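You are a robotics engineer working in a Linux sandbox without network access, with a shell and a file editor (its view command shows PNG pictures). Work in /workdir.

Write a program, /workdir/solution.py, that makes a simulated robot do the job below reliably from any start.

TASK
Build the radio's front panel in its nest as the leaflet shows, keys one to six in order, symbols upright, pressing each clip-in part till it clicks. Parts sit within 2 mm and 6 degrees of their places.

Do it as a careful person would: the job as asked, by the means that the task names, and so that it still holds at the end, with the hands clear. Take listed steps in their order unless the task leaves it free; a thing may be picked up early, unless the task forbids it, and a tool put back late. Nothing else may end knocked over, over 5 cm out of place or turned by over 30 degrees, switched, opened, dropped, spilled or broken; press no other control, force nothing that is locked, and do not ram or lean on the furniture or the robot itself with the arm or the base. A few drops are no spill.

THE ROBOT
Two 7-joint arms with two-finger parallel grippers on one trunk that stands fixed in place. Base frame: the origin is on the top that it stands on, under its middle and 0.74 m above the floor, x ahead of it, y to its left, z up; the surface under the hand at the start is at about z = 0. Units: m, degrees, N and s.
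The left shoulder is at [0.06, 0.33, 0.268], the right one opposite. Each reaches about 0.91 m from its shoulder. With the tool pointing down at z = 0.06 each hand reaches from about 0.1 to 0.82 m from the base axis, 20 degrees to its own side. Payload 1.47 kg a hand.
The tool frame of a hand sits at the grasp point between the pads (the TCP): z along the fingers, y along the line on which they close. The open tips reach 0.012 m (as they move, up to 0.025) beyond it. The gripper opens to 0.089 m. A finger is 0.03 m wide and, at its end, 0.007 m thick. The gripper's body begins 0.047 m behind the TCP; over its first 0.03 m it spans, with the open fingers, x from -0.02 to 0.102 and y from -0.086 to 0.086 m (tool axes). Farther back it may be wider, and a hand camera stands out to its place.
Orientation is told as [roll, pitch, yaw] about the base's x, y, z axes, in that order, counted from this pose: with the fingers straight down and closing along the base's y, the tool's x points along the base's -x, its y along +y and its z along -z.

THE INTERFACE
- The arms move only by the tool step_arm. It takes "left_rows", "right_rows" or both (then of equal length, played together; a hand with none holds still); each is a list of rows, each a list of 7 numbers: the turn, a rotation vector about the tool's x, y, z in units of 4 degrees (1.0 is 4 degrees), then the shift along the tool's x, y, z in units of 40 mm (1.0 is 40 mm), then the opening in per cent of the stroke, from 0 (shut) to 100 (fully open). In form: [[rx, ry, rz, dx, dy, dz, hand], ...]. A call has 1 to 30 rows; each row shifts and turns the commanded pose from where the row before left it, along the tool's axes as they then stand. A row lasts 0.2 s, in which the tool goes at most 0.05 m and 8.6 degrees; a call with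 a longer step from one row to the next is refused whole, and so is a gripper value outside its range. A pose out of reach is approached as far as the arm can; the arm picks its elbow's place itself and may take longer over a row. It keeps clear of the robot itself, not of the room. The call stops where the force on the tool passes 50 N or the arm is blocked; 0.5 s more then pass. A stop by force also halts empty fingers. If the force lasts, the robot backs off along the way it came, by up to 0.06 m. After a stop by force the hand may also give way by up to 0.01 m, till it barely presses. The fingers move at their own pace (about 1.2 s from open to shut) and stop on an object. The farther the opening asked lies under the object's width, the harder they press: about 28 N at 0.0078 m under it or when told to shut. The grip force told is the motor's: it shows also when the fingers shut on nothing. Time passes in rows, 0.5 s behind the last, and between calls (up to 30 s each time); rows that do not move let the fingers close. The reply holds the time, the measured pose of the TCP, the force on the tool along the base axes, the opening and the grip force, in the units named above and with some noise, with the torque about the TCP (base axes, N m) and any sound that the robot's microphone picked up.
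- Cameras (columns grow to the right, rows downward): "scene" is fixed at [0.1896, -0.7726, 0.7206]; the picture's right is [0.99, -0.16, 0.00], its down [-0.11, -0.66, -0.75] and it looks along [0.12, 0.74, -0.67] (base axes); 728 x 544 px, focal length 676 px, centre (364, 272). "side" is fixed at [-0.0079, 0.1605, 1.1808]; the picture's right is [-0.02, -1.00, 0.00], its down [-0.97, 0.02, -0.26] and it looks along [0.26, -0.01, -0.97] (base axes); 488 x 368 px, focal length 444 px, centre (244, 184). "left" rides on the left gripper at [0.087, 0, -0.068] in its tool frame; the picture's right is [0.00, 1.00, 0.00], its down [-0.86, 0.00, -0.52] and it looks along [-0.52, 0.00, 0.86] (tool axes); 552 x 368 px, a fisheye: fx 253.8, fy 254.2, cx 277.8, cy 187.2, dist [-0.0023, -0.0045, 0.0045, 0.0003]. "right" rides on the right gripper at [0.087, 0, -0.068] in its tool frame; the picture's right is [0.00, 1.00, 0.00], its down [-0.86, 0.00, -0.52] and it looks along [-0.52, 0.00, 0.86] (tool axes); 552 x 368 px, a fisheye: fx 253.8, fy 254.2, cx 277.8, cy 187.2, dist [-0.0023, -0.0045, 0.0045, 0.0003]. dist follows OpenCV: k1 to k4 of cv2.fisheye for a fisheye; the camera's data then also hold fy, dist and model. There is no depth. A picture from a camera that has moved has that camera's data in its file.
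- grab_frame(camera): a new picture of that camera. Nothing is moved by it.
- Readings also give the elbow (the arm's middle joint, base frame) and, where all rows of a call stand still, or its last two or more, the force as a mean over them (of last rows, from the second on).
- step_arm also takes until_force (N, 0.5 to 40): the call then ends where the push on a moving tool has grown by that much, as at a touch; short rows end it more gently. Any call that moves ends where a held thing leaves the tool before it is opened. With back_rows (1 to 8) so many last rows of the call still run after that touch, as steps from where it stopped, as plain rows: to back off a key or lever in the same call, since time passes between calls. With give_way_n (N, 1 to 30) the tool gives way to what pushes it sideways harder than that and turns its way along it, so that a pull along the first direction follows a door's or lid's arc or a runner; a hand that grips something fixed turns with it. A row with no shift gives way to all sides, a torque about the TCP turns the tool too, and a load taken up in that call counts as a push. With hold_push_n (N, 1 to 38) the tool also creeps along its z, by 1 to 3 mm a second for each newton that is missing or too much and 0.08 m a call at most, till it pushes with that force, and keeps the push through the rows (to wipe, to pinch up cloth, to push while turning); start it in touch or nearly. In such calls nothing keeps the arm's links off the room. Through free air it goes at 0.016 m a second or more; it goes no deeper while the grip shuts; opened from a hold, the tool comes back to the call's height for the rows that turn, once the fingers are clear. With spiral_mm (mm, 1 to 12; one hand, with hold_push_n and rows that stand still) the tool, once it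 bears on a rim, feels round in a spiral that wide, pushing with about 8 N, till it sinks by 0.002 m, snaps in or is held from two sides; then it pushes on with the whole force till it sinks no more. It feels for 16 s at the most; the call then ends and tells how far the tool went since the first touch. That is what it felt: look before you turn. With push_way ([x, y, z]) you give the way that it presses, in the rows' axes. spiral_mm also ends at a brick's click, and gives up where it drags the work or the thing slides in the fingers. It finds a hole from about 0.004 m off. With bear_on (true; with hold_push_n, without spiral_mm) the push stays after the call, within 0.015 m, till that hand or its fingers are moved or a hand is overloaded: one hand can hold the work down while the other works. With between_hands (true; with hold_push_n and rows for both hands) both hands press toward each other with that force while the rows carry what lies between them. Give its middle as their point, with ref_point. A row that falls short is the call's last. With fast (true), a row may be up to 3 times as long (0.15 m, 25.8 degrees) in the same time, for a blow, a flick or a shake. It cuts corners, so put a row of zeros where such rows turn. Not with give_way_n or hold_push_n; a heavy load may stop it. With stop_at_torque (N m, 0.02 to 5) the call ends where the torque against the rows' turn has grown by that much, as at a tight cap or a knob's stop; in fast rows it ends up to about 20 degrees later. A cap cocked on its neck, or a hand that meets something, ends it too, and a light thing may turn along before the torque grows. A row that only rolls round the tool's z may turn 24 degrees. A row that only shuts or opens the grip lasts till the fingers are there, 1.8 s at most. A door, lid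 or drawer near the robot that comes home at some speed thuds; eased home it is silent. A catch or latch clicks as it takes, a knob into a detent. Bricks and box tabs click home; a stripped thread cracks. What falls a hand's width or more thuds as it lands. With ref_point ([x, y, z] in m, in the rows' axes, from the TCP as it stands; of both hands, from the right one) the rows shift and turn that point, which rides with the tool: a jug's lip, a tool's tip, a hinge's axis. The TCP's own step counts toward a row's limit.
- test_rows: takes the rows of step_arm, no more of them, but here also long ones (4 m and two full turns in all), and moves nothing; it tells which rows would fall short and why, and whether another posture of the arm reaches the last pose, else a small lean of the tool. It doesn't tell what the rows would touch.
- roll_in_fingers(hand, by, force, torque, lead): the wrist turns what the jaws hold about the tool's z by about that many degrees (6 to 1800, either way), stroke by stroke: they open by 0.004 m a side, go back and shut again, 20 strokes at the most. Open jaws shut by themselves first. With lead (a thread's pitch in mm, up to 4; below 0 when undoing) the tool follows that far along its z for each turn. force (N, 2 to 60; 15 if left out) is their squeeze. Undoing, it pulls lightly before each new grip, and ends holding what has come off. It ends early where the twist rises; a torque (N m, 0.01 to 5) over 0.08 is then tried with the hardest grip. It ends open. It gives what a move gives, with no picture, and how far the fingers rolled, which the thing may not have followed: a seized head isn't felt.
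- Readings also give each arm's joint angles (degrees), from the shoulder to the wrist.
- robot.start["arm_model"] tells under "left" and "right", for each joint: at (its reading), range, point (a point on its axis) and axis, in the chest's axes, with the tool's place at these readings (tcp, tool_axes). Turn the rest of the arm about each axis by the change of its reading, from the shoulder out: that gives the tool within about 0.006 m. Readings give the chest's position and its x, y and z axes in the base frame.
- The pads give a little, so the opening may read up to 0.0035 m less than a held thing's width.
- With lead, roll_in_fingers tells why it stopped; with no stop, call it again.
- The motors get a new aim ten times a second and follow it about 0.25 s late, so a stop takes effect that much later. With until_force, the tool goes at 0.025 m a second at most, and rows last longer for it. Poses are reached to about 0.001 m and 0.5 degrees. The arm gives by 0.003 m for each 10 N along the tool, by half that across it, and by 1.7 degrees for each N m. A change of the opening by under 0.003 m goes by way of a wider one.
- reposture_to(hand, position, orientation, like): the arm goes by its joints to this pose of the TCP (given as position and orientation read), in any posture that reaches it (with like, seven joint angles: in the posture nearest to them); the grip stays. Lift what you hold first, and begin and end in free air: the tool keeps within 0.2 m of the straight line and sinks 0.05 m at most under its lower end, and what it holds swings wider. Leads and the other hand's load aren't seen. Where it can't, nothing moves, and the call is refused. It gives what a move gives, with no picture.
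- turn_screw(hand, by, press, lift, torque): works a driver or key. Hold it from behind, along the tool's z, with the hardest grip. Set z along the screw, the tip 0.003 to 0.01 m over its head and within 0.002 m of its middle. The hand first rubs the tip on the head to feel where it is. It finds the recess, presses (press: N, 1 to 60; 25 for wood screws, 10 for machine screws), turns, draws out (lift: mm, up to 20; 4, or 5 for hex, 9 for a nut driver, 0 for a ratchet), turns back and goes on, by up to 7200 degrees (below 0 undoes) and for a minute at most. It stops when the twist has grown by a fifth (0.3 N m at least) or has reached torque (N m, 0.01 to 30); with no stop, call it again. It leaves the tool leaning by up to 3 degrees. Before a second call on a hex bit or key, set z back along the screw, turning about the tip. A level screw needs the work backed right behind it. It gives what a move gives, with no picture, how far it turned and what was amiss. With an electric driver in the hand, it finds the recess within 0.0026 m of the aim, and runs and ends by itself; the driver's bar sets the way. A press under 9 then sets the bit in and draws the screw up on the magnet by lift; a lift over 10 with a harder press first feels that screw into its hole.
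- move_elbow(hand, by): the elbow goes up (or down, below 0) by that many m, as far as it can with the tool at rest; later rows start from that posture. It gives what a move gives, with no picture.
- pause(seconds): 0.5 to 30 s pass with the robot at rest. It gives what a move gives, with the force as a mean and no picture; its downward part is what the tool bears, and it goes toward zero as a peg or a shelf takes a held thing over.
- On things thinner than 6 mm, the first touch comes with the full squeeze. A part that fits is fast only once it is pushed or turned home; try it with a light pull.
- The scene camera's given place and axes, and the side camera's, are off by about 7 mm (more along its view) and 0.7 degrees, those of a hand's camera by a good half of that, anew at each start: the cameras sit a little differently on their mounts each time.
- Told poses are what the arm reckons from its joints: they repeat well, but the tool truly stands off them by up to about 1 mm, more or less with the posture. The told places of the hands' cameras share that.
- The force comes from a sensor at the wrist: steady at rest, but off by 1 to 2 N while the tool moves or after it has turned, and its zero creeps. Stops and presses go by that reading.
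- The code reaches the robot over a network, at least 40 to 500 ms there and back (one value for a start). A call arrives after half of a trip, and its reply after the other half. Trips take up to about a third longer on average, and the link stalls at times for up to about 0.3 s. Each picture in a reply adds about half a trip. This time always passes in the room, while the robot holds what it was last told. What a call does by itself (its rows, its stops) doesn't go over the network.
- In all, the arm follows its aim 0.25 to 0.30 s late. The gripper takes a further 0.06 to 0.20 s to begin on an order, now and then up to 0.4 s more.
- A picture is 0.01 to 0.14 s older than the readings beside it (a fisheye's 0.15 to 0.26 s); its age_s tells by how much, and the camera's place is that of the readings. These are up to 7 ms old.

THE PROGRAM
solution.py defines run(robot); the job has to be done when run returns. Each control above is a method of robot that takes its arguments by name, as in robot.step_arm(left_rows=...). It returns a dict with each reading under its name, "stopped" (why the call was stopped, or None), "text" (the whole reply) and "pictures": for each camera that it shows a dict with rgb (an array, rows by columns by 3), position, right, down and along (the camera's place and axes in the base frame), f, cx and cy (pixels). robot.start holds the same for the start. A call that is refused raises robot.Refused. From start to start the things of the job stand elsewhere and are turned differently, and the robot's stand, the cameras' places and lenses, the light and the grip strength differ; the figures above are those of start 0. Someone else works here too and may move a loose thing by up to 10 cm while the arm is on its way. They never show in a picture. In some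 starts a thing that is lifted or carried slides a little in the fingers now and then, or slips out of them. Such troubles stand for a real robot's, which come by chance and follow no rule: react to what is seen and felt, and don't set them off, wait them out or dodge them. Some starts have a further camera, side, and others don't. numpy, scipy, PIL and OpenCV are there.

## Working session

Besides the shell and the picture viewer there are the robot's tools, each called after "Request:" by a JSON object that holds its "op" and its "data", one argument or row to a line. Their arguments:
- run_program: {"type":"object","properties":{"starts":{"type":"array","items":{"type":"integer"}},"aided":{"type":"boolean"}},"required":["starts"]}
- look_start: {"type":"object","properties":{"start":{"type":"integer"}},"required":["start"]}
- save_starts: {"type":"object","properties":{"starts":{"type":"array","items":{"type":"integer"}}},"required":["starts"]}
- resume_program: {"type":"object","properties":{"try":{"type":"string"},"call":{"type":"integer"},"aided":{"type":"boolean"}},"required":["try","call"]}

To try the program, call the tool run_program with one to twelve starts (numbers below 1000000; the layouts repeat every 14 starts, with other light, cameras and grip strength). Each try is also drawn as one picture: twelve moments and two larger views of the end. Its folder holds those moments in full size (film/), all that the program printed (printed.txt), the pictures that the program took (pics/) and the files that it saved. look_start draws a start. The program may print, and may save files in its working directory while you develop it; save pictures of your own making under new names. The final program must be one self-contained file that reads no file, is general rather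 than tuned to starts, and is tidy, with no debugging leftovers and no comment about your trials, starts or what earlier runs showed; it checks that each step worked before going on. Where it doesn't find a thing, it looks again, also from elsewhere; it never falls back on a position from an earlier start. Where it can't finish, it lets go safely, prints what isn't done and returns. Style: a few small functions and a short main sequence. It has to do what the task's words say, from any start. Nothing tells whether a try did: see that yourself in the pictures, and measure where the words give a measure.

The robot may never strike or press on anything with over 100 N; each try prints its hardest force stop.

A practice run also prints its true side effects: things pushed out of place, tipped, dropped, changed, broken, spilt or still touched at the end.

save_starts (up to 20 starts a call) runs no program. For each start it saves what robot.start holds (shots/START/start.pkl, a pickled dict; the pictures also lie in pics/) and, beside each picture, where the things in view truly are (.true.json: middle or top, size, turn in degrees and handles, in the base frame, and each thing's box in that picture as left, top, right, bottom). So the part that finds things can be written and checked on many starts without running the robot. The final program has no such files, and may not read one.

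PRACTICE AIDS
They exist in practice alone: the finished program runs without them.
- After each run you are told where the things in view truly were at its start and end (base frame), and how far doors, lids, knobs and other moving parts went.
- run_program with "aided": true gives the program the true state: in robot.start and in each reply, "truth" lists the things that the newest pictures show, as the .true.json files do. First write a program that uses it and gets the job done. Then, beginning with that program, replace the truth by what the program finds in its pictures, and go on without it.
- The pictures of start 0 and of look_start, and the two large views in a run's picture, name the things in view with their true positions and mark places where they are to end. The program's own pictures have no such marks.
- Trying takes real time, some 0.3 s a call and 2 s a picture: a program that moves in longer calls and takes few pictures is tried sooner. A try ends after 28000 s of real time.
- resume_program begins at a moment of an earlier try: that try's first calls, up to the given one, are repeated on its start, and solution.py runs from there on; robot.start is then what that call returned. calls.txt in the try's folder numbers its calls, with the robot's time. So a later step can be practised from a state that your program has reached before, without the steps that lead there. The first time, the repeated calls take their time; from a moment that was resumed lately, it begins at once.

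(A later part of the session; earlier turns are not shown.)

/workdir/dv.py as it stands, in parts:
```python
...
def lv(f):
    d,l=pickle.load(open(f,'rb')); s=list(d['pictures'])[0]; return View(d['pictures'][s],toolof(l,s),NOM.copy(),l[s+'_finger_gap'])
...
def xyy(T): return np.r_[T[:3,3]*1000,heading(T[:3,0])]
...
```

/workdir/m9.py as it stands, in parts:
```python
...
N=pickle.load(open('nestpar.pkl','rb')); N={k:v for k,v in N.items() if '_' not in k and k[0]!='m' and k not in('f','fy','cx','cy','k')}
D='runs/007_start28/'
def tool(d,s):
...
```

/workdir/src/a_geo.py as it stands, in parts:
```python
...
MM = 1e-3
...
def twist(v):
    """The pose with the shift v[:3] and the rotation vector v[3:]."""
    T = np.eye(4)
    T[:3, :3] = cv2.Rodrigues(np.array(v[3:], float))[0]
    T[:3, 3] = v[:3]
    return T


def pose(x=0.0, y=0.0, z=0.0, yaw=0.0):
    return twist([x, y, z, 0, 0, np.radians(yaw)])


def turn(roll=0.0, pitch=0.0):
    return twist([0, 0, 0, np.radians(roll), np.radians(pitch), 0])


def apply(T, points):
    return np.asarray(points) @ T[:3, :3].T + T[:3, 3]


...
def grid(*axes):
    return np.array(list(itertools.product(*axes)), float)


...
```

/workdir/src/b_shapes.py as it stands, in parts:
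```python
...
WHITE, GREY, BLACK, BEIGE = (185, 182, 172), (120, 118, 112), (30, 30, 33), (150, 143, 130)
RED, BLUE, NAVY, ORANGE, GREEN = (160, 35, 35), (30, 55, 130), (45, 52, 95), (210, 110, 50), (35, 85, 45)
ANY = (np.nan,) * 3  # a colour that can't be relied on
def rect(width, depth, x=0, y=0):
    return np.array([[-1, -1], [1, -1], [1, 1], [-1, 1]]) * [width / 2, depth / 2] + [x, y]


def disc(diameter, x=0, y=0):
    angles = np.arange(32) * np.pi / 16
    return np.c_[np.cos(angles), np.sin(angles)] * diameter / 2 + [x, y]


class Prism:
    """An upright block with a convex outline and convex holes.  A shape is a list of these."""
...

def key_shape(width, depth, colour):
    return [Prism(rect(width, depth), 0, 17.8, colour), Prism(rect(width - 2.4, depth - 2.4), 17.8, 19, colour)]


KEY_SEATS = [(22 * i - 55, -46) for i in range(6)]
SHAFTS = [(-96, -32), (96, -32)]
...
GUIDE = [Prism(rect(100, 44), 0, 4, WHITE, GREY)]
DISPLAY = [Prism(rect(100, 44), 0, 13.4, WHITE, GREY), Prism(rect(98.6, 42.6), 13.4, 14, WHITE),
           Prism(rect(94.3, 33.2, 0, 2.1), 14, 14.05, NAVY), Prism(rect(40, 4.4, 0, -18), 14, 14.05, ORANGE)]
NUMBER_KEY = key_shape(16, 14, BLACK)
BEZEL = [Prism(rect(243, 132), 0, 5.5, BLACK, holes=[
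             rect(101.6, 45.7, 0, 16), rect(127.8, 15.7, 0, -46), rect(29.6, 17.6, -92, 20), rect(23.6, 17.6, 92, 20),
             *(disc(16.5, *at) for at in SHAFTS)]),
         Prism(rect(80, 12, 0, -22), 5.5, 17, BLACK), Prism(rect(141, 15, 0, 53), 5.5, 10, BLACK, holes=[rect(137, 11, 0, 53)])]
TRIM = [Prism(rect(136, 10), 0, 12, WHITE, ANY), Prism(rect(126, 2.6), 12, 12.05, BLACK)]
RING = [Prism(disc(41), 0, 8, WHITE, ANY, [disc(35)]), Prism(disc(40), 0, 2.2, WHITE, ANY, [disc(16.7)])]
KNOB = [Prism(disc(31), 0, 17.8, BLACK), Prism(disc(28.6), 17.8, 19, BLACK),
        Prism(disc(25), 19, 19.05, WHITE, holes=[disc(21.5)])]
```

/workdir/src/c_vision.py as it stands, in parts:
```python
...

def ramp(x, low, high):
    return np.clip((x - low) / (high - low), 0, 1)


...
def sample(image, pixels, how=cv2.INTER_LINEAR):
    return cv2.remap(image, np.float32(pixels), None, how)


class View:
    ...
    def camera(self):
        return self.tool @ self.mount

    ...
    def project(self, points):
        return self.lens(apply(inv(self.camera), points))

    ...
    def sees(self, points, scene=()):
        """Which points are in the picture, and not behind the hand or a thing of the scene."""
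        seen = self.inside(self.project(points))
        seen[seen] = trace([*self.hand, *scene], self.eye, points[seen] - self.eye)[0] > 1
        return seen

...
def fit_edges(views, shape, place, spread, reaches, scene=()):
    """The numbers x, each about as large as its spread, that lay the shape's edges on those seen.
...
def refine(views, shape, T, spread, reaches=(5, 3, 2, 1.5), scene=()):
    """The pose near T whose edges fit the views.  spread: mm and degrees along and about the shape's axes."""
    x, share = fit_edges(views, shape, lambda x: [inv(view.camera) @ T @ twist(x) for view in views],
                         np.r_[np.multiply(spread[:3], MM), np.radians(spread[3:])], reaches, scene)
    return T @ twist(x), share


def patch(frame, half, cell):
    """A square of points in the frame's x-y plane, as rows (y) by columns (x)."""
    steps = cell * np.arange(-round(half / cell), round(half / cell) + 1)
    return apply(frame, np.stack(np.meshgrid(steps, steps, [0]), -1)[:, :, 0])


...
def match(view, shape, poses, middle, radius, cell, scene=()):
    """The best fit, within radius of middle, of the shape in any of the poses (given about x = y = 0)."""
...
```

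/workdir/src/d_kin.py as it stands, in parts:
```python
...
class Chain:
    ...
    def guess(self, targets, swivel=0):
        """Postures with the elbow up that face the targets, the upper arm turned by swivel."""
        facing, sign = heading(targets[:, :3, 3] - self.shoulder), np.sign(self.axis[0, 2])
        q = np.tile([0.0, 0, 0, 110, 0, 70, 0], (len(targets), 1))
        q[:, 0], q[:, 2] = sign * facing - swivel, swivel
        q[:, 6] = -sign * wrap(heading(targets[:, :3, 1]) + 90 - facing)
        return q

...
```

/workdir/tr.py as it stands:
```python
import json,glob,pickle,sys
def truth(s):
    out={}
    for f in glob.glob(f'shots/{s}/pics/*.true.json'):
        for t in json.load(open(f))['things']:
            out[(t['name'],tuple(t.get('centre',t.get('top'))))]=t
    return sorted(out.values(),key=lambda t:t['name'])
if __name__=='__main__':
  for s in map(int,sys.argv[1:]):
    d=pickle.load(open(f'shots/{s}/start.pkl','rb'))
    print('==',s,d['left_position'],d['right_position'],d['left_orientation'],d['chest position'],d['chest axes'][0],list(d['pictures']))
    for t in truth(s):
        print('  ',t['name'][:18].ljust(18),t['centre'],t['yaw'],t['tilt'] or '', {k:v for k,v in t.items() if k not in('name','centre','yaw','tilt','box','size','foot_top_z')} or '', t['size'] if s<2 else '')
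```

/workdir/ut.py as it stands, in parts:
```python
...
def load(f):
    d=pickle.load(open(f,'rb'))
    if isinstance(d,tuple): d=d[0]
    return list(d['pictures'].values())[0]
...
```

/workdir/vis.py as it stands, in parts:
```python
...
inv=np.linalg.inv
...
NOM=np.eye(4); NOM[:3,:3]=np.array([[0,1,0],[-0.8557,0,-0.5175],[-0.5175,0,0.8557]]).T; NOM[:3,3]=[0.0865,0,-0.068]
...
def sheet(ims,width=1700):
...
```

View /workdir/v/a.png

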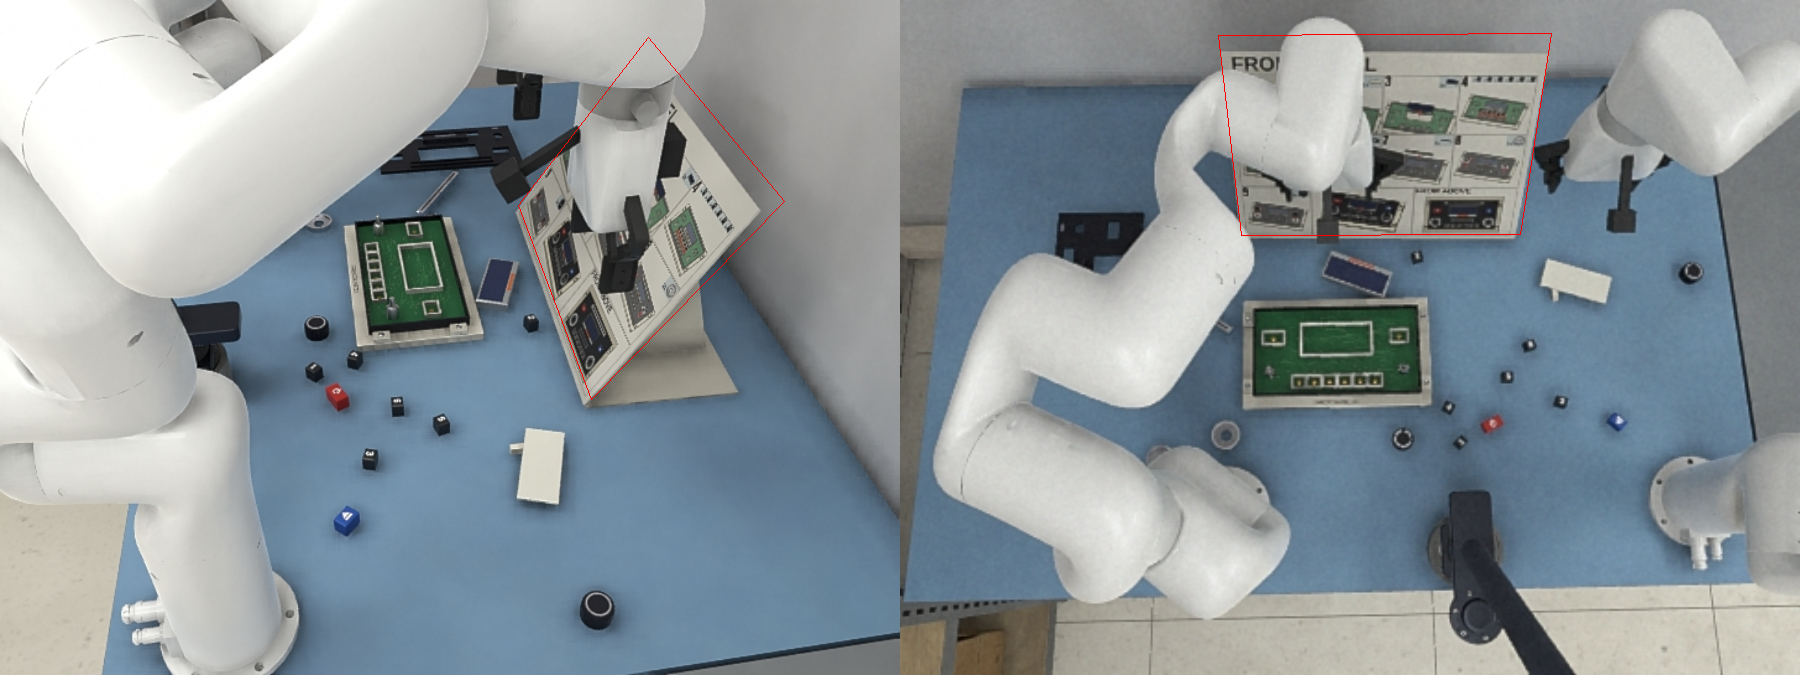

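```bash
cd /workdir && cat > t4.py <<'E'
from dv import *
D='runs/007_start28/'
def calib(V,N):
    U=np.r_[[10*MM]*2,np.radians(3),[4*MM]*3,np.radians([.5]*3)]
    nest=lambda x:N@twist([x[0],x[1],0,0,0,x[2]])
    x,sh=fit_edges(V,NEST,lambda x:[inv(v.camera@twist(x[3:]))@nest(x) for v in V],U,(10,6,3,2,1.5))
    return nest(x),NOM@twist(x[3:]),sh
t=time.time(); N,M,sh=calib([lv(D+f'right{j}.pkl') for j in range(8)],pose(0.287,0.17,0,-90)); print(xyy(N),M[:3,3]*1000,sh,time.time()-t)
t=time.time(); N,ML,sh=calib([lv(D+f'left{j}.pkl') for j in range(8)],pose(0.287,0.17,0,-90)); print(xyy(N),ML[:3,3]*1000,sh,time.time()-t)
for sub in((0,5,6),(0,4,5,7),(0,5,7),(0,1,5,6)):
    N2,M2,sh=calib([lv(D+f'right{j}.pkl') for j in sub],pose(0.287,0.17,0,-90)); print(sub,xyy(N2),(apply(M2@inv(M),[0,0,0.07])-[0,0,0.07])*1000)
pickle.dump((N,M,ML),open('cal28.pkl','wb'))
from tr import truth
V=[lv(f) for f in sorted(glob.glob(D+'keys*.pkl')+glob.glob(D+'two*.pkl')+glob.glob(D+'eject*.pkl'))]
for v in V: v.mount=M
rows=[];G={}
for t in truth(0):
    if 'key' not in t['name']: continue
    S=key_shape(28,16,RED) if 'power' in t['name'] else key_shape(22,16,BLUE) if 'eject' in t['name'] else NUMBER_KEY
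    T0=pose(*t['centre'][:2],0,t['yaw']); ims=[]
    for v in V:
        if norm(v.eye-T0[:3,3])<0.21 and v.sees(apply(T0,grid((-.015,.015),(-.015,.015),(0.02,)))).all():
            T,sh=refine([v],S,T0,(3,3,0,0,0,10)); print(t['name'],xyy(T),round(sh,2),(v.eye-T[:3,3])*100)
            ims.append(sample(v.rgb,v.project(patch(T@pose(z=0.019),0.009,0.0001)),cv2.INTER_CUBIC)[::-1,:,::-1])
    m=np.mean(ims,0); G[t['name']]=m.copy(); m=cv2.resize(np.clip(m*1.3,0,255).astype(np.uint8),None,fx=2,fy=2); m[1::40]//=2; m[:,1::40]//=2; rows.append(m)
pickle.dump(G,open('glyphs.pkl','wb'))
cv2.imwrite('v/a.png',sheet(rows,1500))
E
python3 t4.py
```

```text
[286.86 170.17   0.   -90.18] [ 86.93   1.71 -66.6 ] 0.8058731646360512 2.282886505126953
[287.08 169.92   0.   -90.15] [ 86.45   4.04 -70.07] 0.8298969072164949 2.71156644821167
(0, 5, 6) [286.96 170.15   0.   -89.87] [ 0.2  -0.03 -0.34]
(0, 4, 5, 7) [286.93 170.08   0.   -90.03] [ 0.07  0.08 -0.02]
(0, 5, 7) [286.97 170.15   0.   -90.09] [ 0.16 -0.05 -0.23]
(0, 1, 5, 6) [286.95 170.1    0.   -90.33] [ 0.13  0.   -0.17]
blue eject key [ 173.96 -231.55    0.     47.16] 0.94 [-7.28  2.4  15.93]
blue eject key [ 174.61 -231.78    0.     46.93] 0.79 [ 1.13  2.44 17.4 ]
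blue eject key [ 174.14 -231.58    0.     47.66] 0.94 [-3.28 11.38 15.91]
number five key [ 291.14 -114.9     0.    -72.77] 0.96 [-6.57 -0.32 17.4 ]
number five key [ 291.04 -115.05    0.    -73.32] 0.96 [-7.01  5.67 17.23]
number four key [ 200.53    9.77    0.   -118.09] 0.94 [-9.93 -2.76 15.89]
number four key [ 200.71    9.98    0.   -119.91] 0.94 [-1.58 -2.79 17.37]
number four key [ 200.5     9.61    0.   -120.39] 0.83 [-1.92  3.17 17.29]
number one key [149.8   -3.69   0.   -47.75] 0.96 [ -0.84 -11.41  15.91]
number one key [149.44  -4.4    0.   -47.68] 0.96 [-4.82 -1.35 15.89]
number one key [149.48  -4.36   0.   -47.23] 0.81 [ 3.55 -1.36 17.37]
number one key [149.41  -4.74   0.   -47.18] 0.94 [ 3.19  4.61 17.29]
number six key [244.23 -78.     0.   -93.72] 0.91 [-10.29  -3.98  15.91]
number six key [244.33 -78.04   0.   -90.63] 0.88 [-1.89 -4.   17.4 ]
number six key [244.16 -78.33   0.   -91.6 ] 0.77 [-2.32  1.99 17.23]
number three key [ 205.36 -153.1     0.   -108.04] 0.96 [-10.42  -5.44  15.93]
number three key [ 205.28 -153.52    0.   -109.08] 0.94 [-6.39  3.57 15.91]
number three key [ 205.39 -153.47    0.   -109.47] 0.94 [ 2.    3.54 17.4 ]
number three key [ 205.43 -153.77    0.   -109.42] 0.94 [ 1.55  9.54 17.23]
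number two key [433.79  45.55   0.   -74.2 ] 0.88 [-8.82  0.14 15.92]
number two key [433.97  45.65   0.   -73.8 ] 0.82 [-0.47  0.17 17.42]
number two key [434.14  45.39   0.   -74.09] 0.95 [-0.98  6.13 17.23]
red power key [175.35 -50.98   0.   -64.64] 0.93 [-3.4  -6.68 15.91]
red power key [175.25 -51.18   0.   -64.77] 0.76 [ 5.02 -6.69 17.4 ]
red power key [175.31 -51.38   0.   -64.88] 0.67 [ 4.57 -0.7  17.23]
red power key [174.94 -51.53   0.   -65.45] 0.95 [-7.37  3.37 15.89]
red power key [175.18 -51.49   0.   -65.62] 0.69 [ 0.98  3.36 17.37]
red power key [174.9  -51.74   0.   -64.78] 0.84 [ 0.64  9.31 17.29]
```

View /workdir/v/a.png

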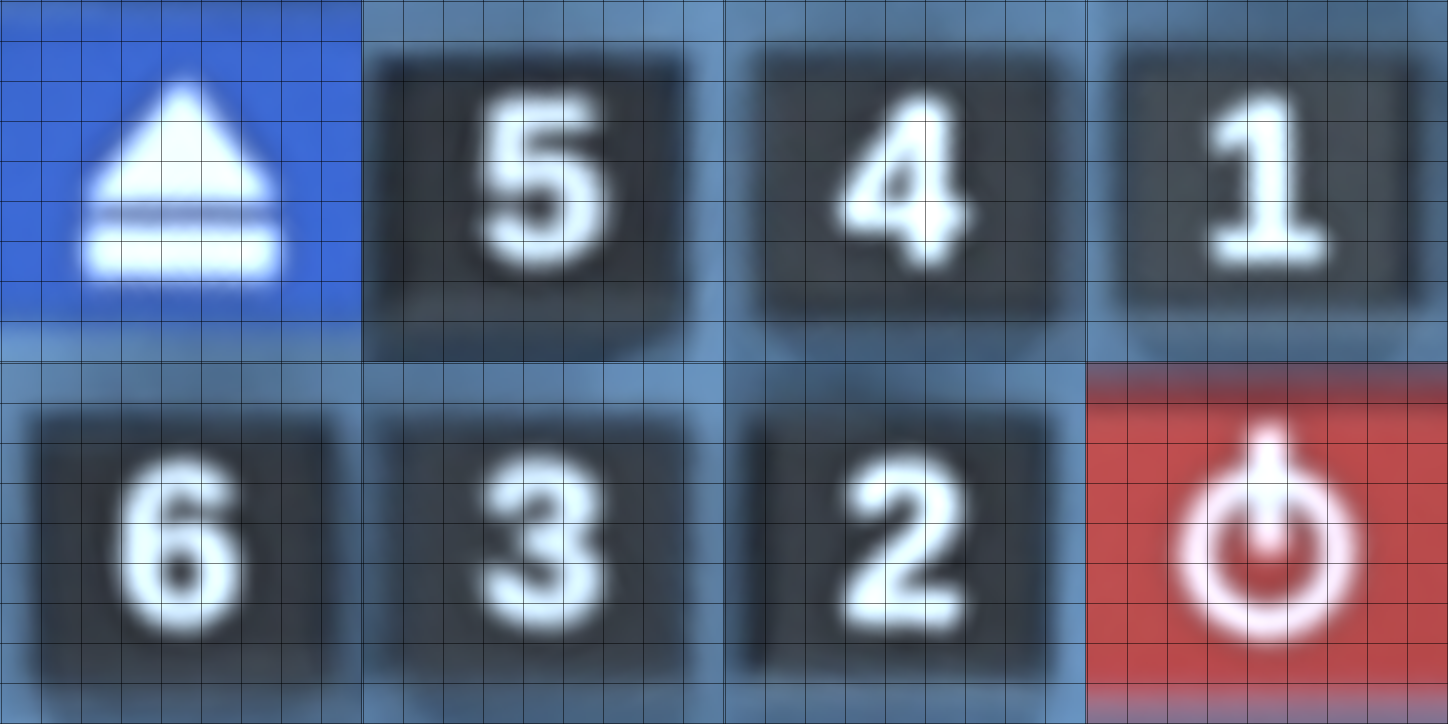

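```bash
cd /workdir && python3 - <<'E'
s=open('src/b_shapes.py').read()
s=s[:s.index("def key_shape")]+s[s.index("KEY_SEATS ="):]
s=s.replace("NUMBER_KEY = key_shape(16, 14, BLACK)\n","""NUMBER_KEY = [Prism(rect(16, 14), 0, 19, BLACK)]
POWER_KEY = [Prism(rect(28, 16), 0, 19, RED)]
EJECT_KEY = [Prism(rect(22, 16), 0, 19, BLUE)]
""")
s=s.replace("""KNOB = [Prism(disc(31), 0, 17.8, BLACK), Prism(disc(28.6), 17.8, 19, BLACK),
        Prism(disc(25), 19, 19.05, WHITE, holes=[disc(21.5)])]
""","""KNOB = [Prism(disc(31), 0, 19, BLACK), Prism(disc(25), 19, 19.05, WHITE, holes=[disc(21.5)])]
LEAFLET = [Prism(rect(420, 100, 0, 50), -0.1, 0, BEIGE), Prism(rect(420, 210, 0, 205), -0.1, 0, ANY)]
LEAFLET_LEAN = turn(roll=60)
""")
s=s.rstrip()+'''

# The keys' symbols as pen strokes: x, y, x, y ... in tenths of a mm.
DIGITS = [[[-23, 22, 2, 35, 2, -34], [-21, -34, 23, -34]],
          [[-21, 23, -13, 33, 0, 36, 15, 32, 21, 20, 14, 5, -12, -16, -22, -33, 22, -33]],
          [[-21, 24, -12, 34, 0, 36, 15, 32, 20, 21, 13, 7, -4, 1, 14, -4, 22, -18, 15, -32, 0, -36, -14, -32, -22, -22]],
          [[11, -35, 11, 35, 6, 35, -27, -17, 25, -17]],
          [[17, 35, -19, 35, -21, 3, 2, 9, 17, 3, 23, -13, 16, -29, -1, -35, -14, -32, -22, -23]],
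          [[18, 27, 2, 36, -14, 29, -21, 8, -21, -14, -13, -31, 1, -36, 16, -30, 22, -14, 16, 2, 2, 8, -19, -2]]]
POWER = [disc(76, 0, -4)[np.arange(33) % 32], [0, 0, 0, 53]]
EJECT = [[-34, -2, 34, -2, 0, 39, -34, -2, 10, 14, 0, 22], [-40, -32, 40, -32, 40, -39, -40, -39]]


@dataclass(eq=False)
class Part:
    name: str
    shape: list
    size: tuple          # mm
    seat: tuple          # where its underside ends, in the nest's frame, mm
    hold: float          # height of the fingertips over its underside, mm
    entry: float         # height over the seat from which it can meet what it fits, mm
    turns: tuple = (0,)  # the ways round that it may sit
    symbol: list = None
    clips: bool = True


ANY_WAY = tuple(range(0, 360, 20))
PARTS = [Part("light guide", GUIDE, (100, 44, 4), (0, 16, 20.4), 1.1, 10, (0, 180), clips=False),
         Part("display", DISPLAY, (100, 44, 14), (0, 16, 24.4), 5.5, 6),
         *(Part(f"key {i + 1}", NUMBER_KEY, (16, 14, 19), (*at, 20.4), 9, 9, symbol=DIGITS[i])
           for i, at in enumerate(KEY_SEATS)),
         Part("power key", POWER_KEY, (28, 16, 19), (-92, 20, 20.4), 9, 9, symbol=POWER),
         Part("eject key", EJECT_KEY, (22, 16, 19), (92, 20, 20.4), 9, 9, symbol=EJECT),
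         Part("bezel", BEZEL, (243, 132, 17), (0, 0, 28.4), 7.5, 14),
         Part("slot trim", TRIM, (136, 10, 12), (0, 53, 34.2), 6.5, 8, (0, 180)),
         *(Part(f"{side} ring", RING, (41, 41, 8), (*at, 34), 1.5, 8, ANY_WAY, clips=False)
           for side, at in zip(("left", "right"), SHAFTS)),
         *(Part(f"{side} knob", KNOB, (31, 31, 19), (*at, 38.5), 7, 15, ANY_WAY)
           for side, at in zip(("left", "right"), SHAFTS))]


'''
open('src/b_shapes.py','w').write(s)
s=open('src/c_vision.py').read()
s=s.replace('''def ramp(x''','''CAMERA = np.array([[0, -0.8557, -0.5175, 0.0865], [1, 0, 0, 0], [0, -0.5175, 0.8557, -0.068], [0, 0, 0, 1]])


def ramp(x''',1)
s+='''def read_symbol(view, T, parts):
    """Which of the keys stands at T: how well its symbol fits, the key, and its pose the right way round."""
    guesses = []
    for yaw in (0, 90, 180, 270):
        top = patch(T @ pose(z=0.019, yaw=yaw), 0.007, 0.0002)
        seen = sample(view.rgb, view.project(top), cv2.INTER_CUBIC).min(-1)
        for part in parts:
            drawn = np.zeros((111, 111), np.float32)
            cv2.polylines(drawn, [np.int32(np.reshape(stroke, (-1, 2)) + 55) for stroke in part.symbol], False, 1, 15)
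            drawn = cv2.GaussianBlur(drawn, (0, 0), 5)[::2, ::2]
            guesses.append((cv2.matchTemplate(seen, drawn, cv2.TM_CCOEFF_NORMED).max(), part, T @ pose(yaw=yaw)))
    return sorted(guesses, key=lambda guess: -guess[0])


'''
open('src/c_vision.py','w').write(s)
E
cat > t5.py <<'E'
from dv import *
from tr import truth
N,M,ML=pickle.load(open('cal28.pkl','rb')); D='runs/007_start28/'
V=[lv(f) for f in sorted(glob.glob(D+'keys*.pkl')+glob.glob(D+'two*.pkl')+glob.glob(D+'eject*.pkl'))]
for v in V: v.mount=M
for t in truth(0):
    if 'key' not in t['name']: continue
    S=POWER_KEY if 'power' in t['name'] else EJECT_KEY if 'eject' in t['name'] else NUMBER_KEY
    T0=pose(*t['centre'][:2],0,t['yaw'])
    for v in V:
        if norm(v.eye-T0[:3,3])<0.24 and v.sees(apply(T0,grid((-.015,.015),(-.015,.015),(0.02,)))).all():
            t0=time.time(); T,sc=match(v,S,[pose(yaw=a) for a in range(0,180,15)],T0[:3,3]+[0.004,0.003,0.01],0.015,0.001)
            T,sh=refine([v],S,T,(3,3,0,0,0,10)); g=read_symbol(v,T,[p for p in PARTS if p.shape is S])
            print(t['name'],xyy(g[0][2]),round(sc,2),round(sh,2),(v.eye-T[:3,3])*100,[(round(float(a),2),b.name) for a,b,c in g[:2]],round(time.time()-t0,2))
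E
python3 t5.py
```

```text
blue eject key [ 173.95 -231.53    0.     46.83] 0.88 0.84 [-7.28  2.4  15.93] [(0.98, 'eject key'), (0.62, 'eject key')] 0.11
blue eject key [ 174.74 -231.52    0.     46.18] 0.86 0.76 [ 1.11  2.41 17.4 ] [(0.98, 'eject key'), (0.6, 'eject key')] 0.1
blue eject key [ 173.81 -230.44    0.     47.12] 0.9 0.72 [-3.24 11.27 15.91] [(0.97, 'eject key'), (0.57, 'eject key')] 0.11
blue eject key [ 174.1  -231.56    0.     46.4 ] 0.87 0.79 [ 5.13 11.35 17.4 ] [(0.98, 'eject key'), (0.64, 'eject key')] 0.11
number five key [ 288.88 -114.82    0.    -67.17] 0.87 0.62 [-14.75  -0.3   15.91] [(0.88, 'key 5'), (0.86, 'key 6')] 0.11
number five key [ 290.8  -114.91    0.    -73.41] 0.82 0.96 [-6.54 -0.32 17.4 ] [(0.98, 'key 5'), (0.95, 'key 6')] 0.11
number five key [ 290.66 -114.72    0.    -73.05] 0.83 0.93 [-6.97  5.63 17.23] [(0.97, 'key 5'), (0.96, 'key 6')] 0.11
number four key [ 201.2    11.07    0.   -121.09] 0.87 0.77 [ -5.98 -12.88  15.91] [(0.99, 'key 4'), (0.8, 'key 6')] 0.11
number four key [ 201.01    9.65    0.   -116.1 ] 0.88 0.65 [  2.44 -12.77  17.4 ] [(0.98, 'key 4'), (0.78, 'key 6')] 0.11
number four key [ 199.26    9.34    0.   -119.35] 0.85 0.65 [-9.8  -2.72 15.89] [(0.99, 'key 4'), (0.8, 'key 6')] 0.11
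number four key [ 200.62    9.8     0.   -119.75] 0.8 0.94 [-1.57 -2.77 17.37] [(0.99, 'key 4'), (0.76, 'key 6')] 0.11
number four key [ 200.44    9.82    0.   -120.28] 0.8 0.82 [-1.92  3.15 17.29] [(0.98, 'key 4'), (0.76, 'key 6')] 0.11
number one key [149.69  -4.88   0.   -47.93] 0.89 0.65 [ -0.83 -11.29  15.91] [(0.98, 'key 1'), (0.86, 'key 1')] 0.11
number one key [149.64  -3.78   0.   -47.24] 0.86 0.76 [  7.58 -11.43  17.4 ] [(0.97, 'key 1'), (0.87, 'key 1')] 0.12
number one key [149.26  -4.42   0.   -48.37] 0.79 0.92 [-4.8  -1.34 15.89] [(0.98, 'key 1'), (0.84, 'key 1')] 0.14
number one key [149.79  -4.39   0.   -47.01] 0.8 0.8 [ 3.52 -1.35 17.37] [(0.97, 'key 1'), (0.84, 'key 1')] 0.15
number one key [149.63  -4.32   0.   -47.35] 0.88 0.92 [ 3.16  4.57 17.29] [(0.98, 'key 1'), (0.86, 'key 1')] 0.12
number six key [244.2  -78.04   0.   -93.85] 0.85 0.77 [-10.28  -3.97  15.91] [(0.98, 'key 6'), (0.9, 'key 5')] 0.11
number six key [244.18 -78.21   0.   -90.98] 0.8 0.85 [-1.88 -3.99 17.4 ] [(0.98, 'key 6'), (0.9, 'key 5')] 0.12
number six key [244.03 -78.2    0.   -91.37] 0.81 0.8 [-2.31  1.98 17.23] [(0.98, 'key 6'), (0.89, 'key 5')] 0.11
number six key [243.86 -78.64   0.   -88.92] 0.87 0.8 [-14.26   6.08  15.89] [(0.93, 'key 6'), (0.87, 'key 6')] 0.11
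number six key [243.55 -78.27   0.   -87.15] 0.85 0.65 [-6.23 11.96 17.29] [(0.96, 'key 6'), (0.9, 'key 6')] 0.11
number three key [ 204.21 -153.7     0.   -108.45] 0.87 0.65 [-10.31  -5.38  15.93] [(0.96, 'key 3'), (0.87, 'key 6')] 0.11
number three key [ 204.57 -153.05    0.   -109.77] 0.86 0.67 [-6.32  3.53 15.91] [(0.97, 'key 3'), (0.87, 'key 6')] 0.11
number three key [ 205.55 -153.21    0.   -109.59] 0.85 0.94 [ 1.99  3.51 17.4 ] [(0.97, 'key 3'), (0.86, 'key 6')] 0.11
number three key [ 205.32 -153.87    0.   -109.06] 0.86 0.79 [ 1.56  9.55 17.23] [(0.97, 'key 3'), (0.89, 'key 6')] 0.11
number three key [ 205.02 -154.15    0.   -109.47] 0.88 0.68 [-10.38  13.63  15.89] [(0.94, 'key 3'), (0.87, 'key 6')] 0.11
number three key [ 205.31 -153.32    0.   -102.41] 0.85 0.68 [-2.04 13.54 17.37] [(0.96, 'key 3'), (0.87, 'key 6')] 0.11
number two key [431.73  45.15   0.   105.93] 0.83 0.35 [-8.61  0.18 15.92] [(0.87, 'key 2'), (0.86, 'key 2')] 0.11
number two key [434.    45.68   0.   -74.13] 0.88 0.87 [-0.48  0.17 17.42] [(0.98, 'key 2'), (0.88, 'key 2')] 0.11
number two key [435.02  45.3    0.   -74.05] 0.88 0.54 [-1.07  6.13 17.23] [(0.98, 'key 2'), (0.89, 'key 2')] 0.11
red power key [175.61 -50.02   0.   -64.61] 0.88 0.64 [ -7.45 -15.75  15.93] [(0.92, 'power key'), (0.75, 'power key')] 0.11
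red power key [175.78 -50.61   0.   -64.25] 0.86 0.79 [  1.01 -15.68  17.4 ] [(0.92, 'power key'), (0.76, 'power key')] 0.11
red power key [175.34 -51.35   0.   -63.06] 0.86 0.84 [-3.4  -6.64 15.91] [(0.94, 'power key'), (0.74, 'power key')] 0.11
red power key [175.76 -51.81   0.   -64.51] 0.81 0.64 [ 4.96 -6.63 17.4 ] [(0.95, 'power key'), (0.74, 'power key')] 0.12
red power key [175.78 -51.48   0.   -64.68] 0.77 0.66 [ 4.52 -0.69 17.23] [(0.93, 'power key'), (0.73, 'power key')] 0.11
red power key [174.69 -51.4    0.   -65.54] 0.85 0.83 [-7.34  3.35 15.89] [(0.94, 'power key'), (0.75, 'power key')] 0.11
red power key [175.28 -51.45   0.   -66.6 ] 0.83 0.65 [ 0.97  3.35 17.37] [(0.93, 'power key'), (0.74, 'power key')] 0.11
red power key [175.01 -50.77   0.   -65.4 ] 0.83 0.71 [ 0.63  9.21 17.29] [(0.94, 'power key'), (0.74, 'power key')] 0.11
```

```bash
cd /workdir && python3 - <<'E'
s=open('src/b_shapes.py').read()
s=s.replace("KEY_SEATS =",'''def key_shape(width, depth, colour):
    return [Prism(rect(width, depth), 0, 18, colour), Prism(rect(width - 1.8, depth - 1.8), 18, 19, colour)]


KEY_SEATS =''',1)
a=s.index("NUMBER_KEY = "); b=s.index("BEZEL = ")
s=s[:a]+"NUMBER_KEY, POWER_KEY, EJECT_KEY = key_shape(16, 14, BLACK), key_shape(28, 16, RED), key_shape(22, 16, BLUE)\n"+s[b:]
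s=s.replace("KNOB = [Prism(disc(31), 0, 19, BLACK), ","KNOB = [Prism(disc(31), 0, 18, BLACK), Prism(disc(29), 18, 19, BLACK), ")
open('src/b_shapes.py','w').write(s)
s=open('src/c_vision.py').read()
s=s[:s.index("def read_symbol")]+'''def read_symbol(view, T, parts):
    """Guesses, best first, of which key stands at T: how well its symbol fits, the key and its pose."""
    def detail(image):
        return image - cv2.GaussianBlur(image, (0, 0), 9)

    guesses = []
    for yaw in (0, 90, 180, 270):
        top = patch(T @ pose(z=0.019, yaw=yaw), 0.0075, 0.0001)
        seen = detail(cv2.GaussianBlur(sample(view.rgb, view.project(top), cv2.INTER_CUBIC).mean(-1), (0, 0), 2))
        for part in parts:
            drawn = np.zeros((151, 151), np.float32)
            cv2.polylines(drawn, [np.int32(np.reshape(stroke, (-1, 2)) + 75.5) for stroke in part.symbol], False, 1, 15)
            scores = cv2.matchTemplate(seen[10:-10, 10:-10], detail(cv2.GaussianBlur(drawn, (0, 0), 5))[28:-28, 28:-28], cv2.TM_CCOEFF_NORMED)
            _, score, _, at = cv2.minMaxLoc(scores)
            guesses.append((score, part, T @ pose(yaw=yaw) @ pose(*np.subtract(at, 18) * 0.0001)))
    return sorted(guesses, key=lambda guess: -guess[0])


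'''
open('src/c_vision.py','w').write(s)
E
python3 t5.py
```

```text
blue eject key [ 174.11 -231.5     0.     46.72] 0.9 0.95 [-7.28  2.4  15.93] [(0.96, 'eject key'), (0.19, 'eject key')] 0.17
blue eject key [ 174.57 -231.68    0.     46.68] 0.86 0.8 [ 1.13  2.43 17.4 ] [(0.96, 'eject key'), (0.2, 'eject key')] 0.17
blue eject key [ 174.12 -231.72    0.     47.96] 0.91 0.93 [-3.27 11.37 15.91] [(0.97, 'eject key'), (0.2, 'eject key')] 0.17
blue eject key [ 174.09 -231.8     0.     46.27] 0.87 0.94 [ 5.13 11.35 17.4 ] [(0.98, 'eject key'), (0.2, 'eject key')] 0.17
number five key [ 291.08 -114.66    0.    -62.73] 0.88 0.72 [-14.95  -0.3   15.91] [(0.83, 'key 6'), (0.77, 'key 5')] 0.2
number five key [ 291.05 -114.8     0.    -72.78] 0.83 0.96 [-6.57 -0.32 17.4 ] [(0.95, 'key 5'), (0.89, 'key 6')] 0.2
number five key [ 291.06 -115.21    0.    -73.12] 0.84 0.96 [-7.    5.66 17.23] [(0.95, 'key 5'), (0.88, 'key 6')] 0.2
number four key [ 201.01   10.82    0.   -120.92] 0.88 0.88 [ -5.98 -12.88  15.91] [(0.92, 'key 4'), (0.52, 'key 6')] 0.2
number four key [ 200.82   10.48    0.   -123.06] 0.9 0.92 [  2.45 -12.8   17.4 ] [(0.93, 'key 4'), (0.52, 'key 2')] 0.21
number four key [ 200.64    9.74    0.   -118.76] 0.87 0.94 [-9.92 -2.76 15.89] [(0.93, 'key 4'), (0.58, 'key 6')] 0.21
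number four key [ 200.6     9.99    0.   -119.81] 0.81 0.92 [-1.57 -2.79 17.37] [(0.97, 'key 4'), (0.55, 'key 6')] 0.21
number four key [ 200.48    9.44    0.   -120.38] 0.81 0.83 [-1.92  3.17 17.29] [(0.95, 'key 4'), (0.57, 'key 6')] 0.2
number one key [149.93  -3.4    0.   -47.4 ] 0.91 0.96 [ -0.84 -11.4   15.91] [(0.95, 'key 1'), (0.64, 'key 1')] 0.21
number one key [149.8   -3.74   0.   -47.3 ] 0.88 0.9 [  7.54 -11.4   17.4 ] [(0.93, 'key 1'), (0.63, 'key 1')] 0.21
number one key [149.62  -4.38   0.   -46.08] 0.81 0.62 [-4.95 -1.35 15.89] [(0.96, 'key 1'), (0.63, 'key 1')] 0.21
number one key [149.53  -4.31   0.   -46.62] 0.8 0.48 [ 3.68 -1.38 17.37] [(0.95, 'key 1'), (0.62, 'key 1')] 0.21
number one key [149.34  -4.75   0.   -47.33] 0.88 0.94 [ 3.19  4.6  17.29] [(0.96, 'key 1'), (0.66, 'key 1')] 0.2
number six key [244.28 -77.91   0.   -93.49] 0.86 0.92 [-10.28  -3.98  15.91] [(0.94, 'key 6'), (0.78, 'key 5')] 0.21
number six key [244.08 -77.88   0.   -90.45] 0.8 0.87 [-1.89 -4.   17.4 ] [(0.96, 'key 6'), (0.79, 'key 5')] 0.21
number six key [244.15 -78.29   0.   -91.52] 0.81 0.76 [-2.32  1.99 17.23] [(0.95, 'key 6'), (0.78, 'key 5')] 0.21
number six key [243.87 -78.65   0.   -89.14] 0.88 0.93 [-14.26   6.08  15.89] [(0.8, 'key 6'), (0.63, 'key 6')] 0.21
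number six key [243.94 -78.88   0.   -93.22] 0.87 0.96 [-6.25 12.   17.29] [(0.9, 'key 6'), (0.79, 'key 5')] 0.21
number three key [ 205.59 -152.91    0.   -108.21] 0.89 0.94 [-10.4   -5.43  15.93] [(0.91, 'key 3'), (0.71, 'key 6')] 0.22
number three key [ 205.36 -153.51    0.   -108.96] 0.87 0.94 [-6.39  3.57 15.91] [(0.92, 'key 3'), (0.75, 'key 6')] 0.22
number three key [ 205.25 -153.59    0.   -109.58] 0.86 0.94 [ 2.    3.54 17.4 ] [(0.93, 'key 3'), (0.75, 'key 6')] 0.21
number three key [ 205.29 -153.8     0.   -109.35] 0.87 0.96 [ 1.55  9.53 17.23] [(0.92, 'key 3'), (0.74, 'key 6')] 0.21
number three key [ 204.97 -154.13    0.   -108.6 ] 0.9 0.96 [-10.38  13.62  15.89] [(0.83, 'key 3'), (0.68, 'key 2')] 0.22
number three key [ 205.34 -153.89    0.   -110.35] 0.86 0.96 [-2.04 13.56 17.37] [(0.92, 'key 3'), (0.72, 'key 6')] 0.22
number two key [433.85  45.69   0.   -74.63] 0.85 0.89 [-8.81  0.14 15.92] [(0.94, 'key 2'), (0.75, 'key 2')] 0.21
number two key [433.89  45.63   0.   -74.05] 0.89 0.84 [-0.48  0.17 17.42] [(0.96, 'key 2'), (0.73, 'key 2')] 0.21
number two key [434.    45.29   0.   -74.81] 0.88 0.54 [-1.05  6.02 17.23] [(0.95, 'key 2'), (0.74, 'key 2')] 0.21
red power key [175.56 -49.75   0.   -64.24] 0.88 0.97 [ -7.43 -15.73  15.93] [(0.88, 'power key'), (0.71, 'power key')] 0.19
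red power key [175.84 -50.53   0.   -64.27] 0.86 0.96 [  1.01 -15.67  17.4 ] [(0.86, 'power key'), (0.7, 'power key')] 0.19
red power key [175.45 -50.87   0.   -64.72] 0.86 0.96 [-3.39 -6.67 15.91] [(0.89, 'power key'), (0.7, 'power key')] 0.19
red power key [175.19 -51.     0.   -64.85] 0.81 0.75 [ 5.01 -6.69 17.4 ] [(0.9, 'power key'), (0.71, 'power key')] 0.19
red power key [175.31 -51.43   0.   -64.75] 0.76 0.67 [ 4.56 -0.7  17.23] [(0.88, 'power key'), (0.7, 'power key')] 0.19
red power key [175.15 -51.73   0.   -65.46] 0.86 0.94 [-7.37  3.36 15.89] [(0.89, 'power key'), (0.71, 'power key')] 0.19
red power key [175.1  -51.49   0.   -65.65] 0.83 0.7 [ 0.98  3.35 17.37] [(0.9, 'power key'), (0.7, 'power key')] 0.19
red power key [174.94 -52.05   0.   -64.62] 0.83 0.84 [ 0.63  9.29 17.29] [(0.91, 'power key'), (0.73, 'power key')] 0.19
```

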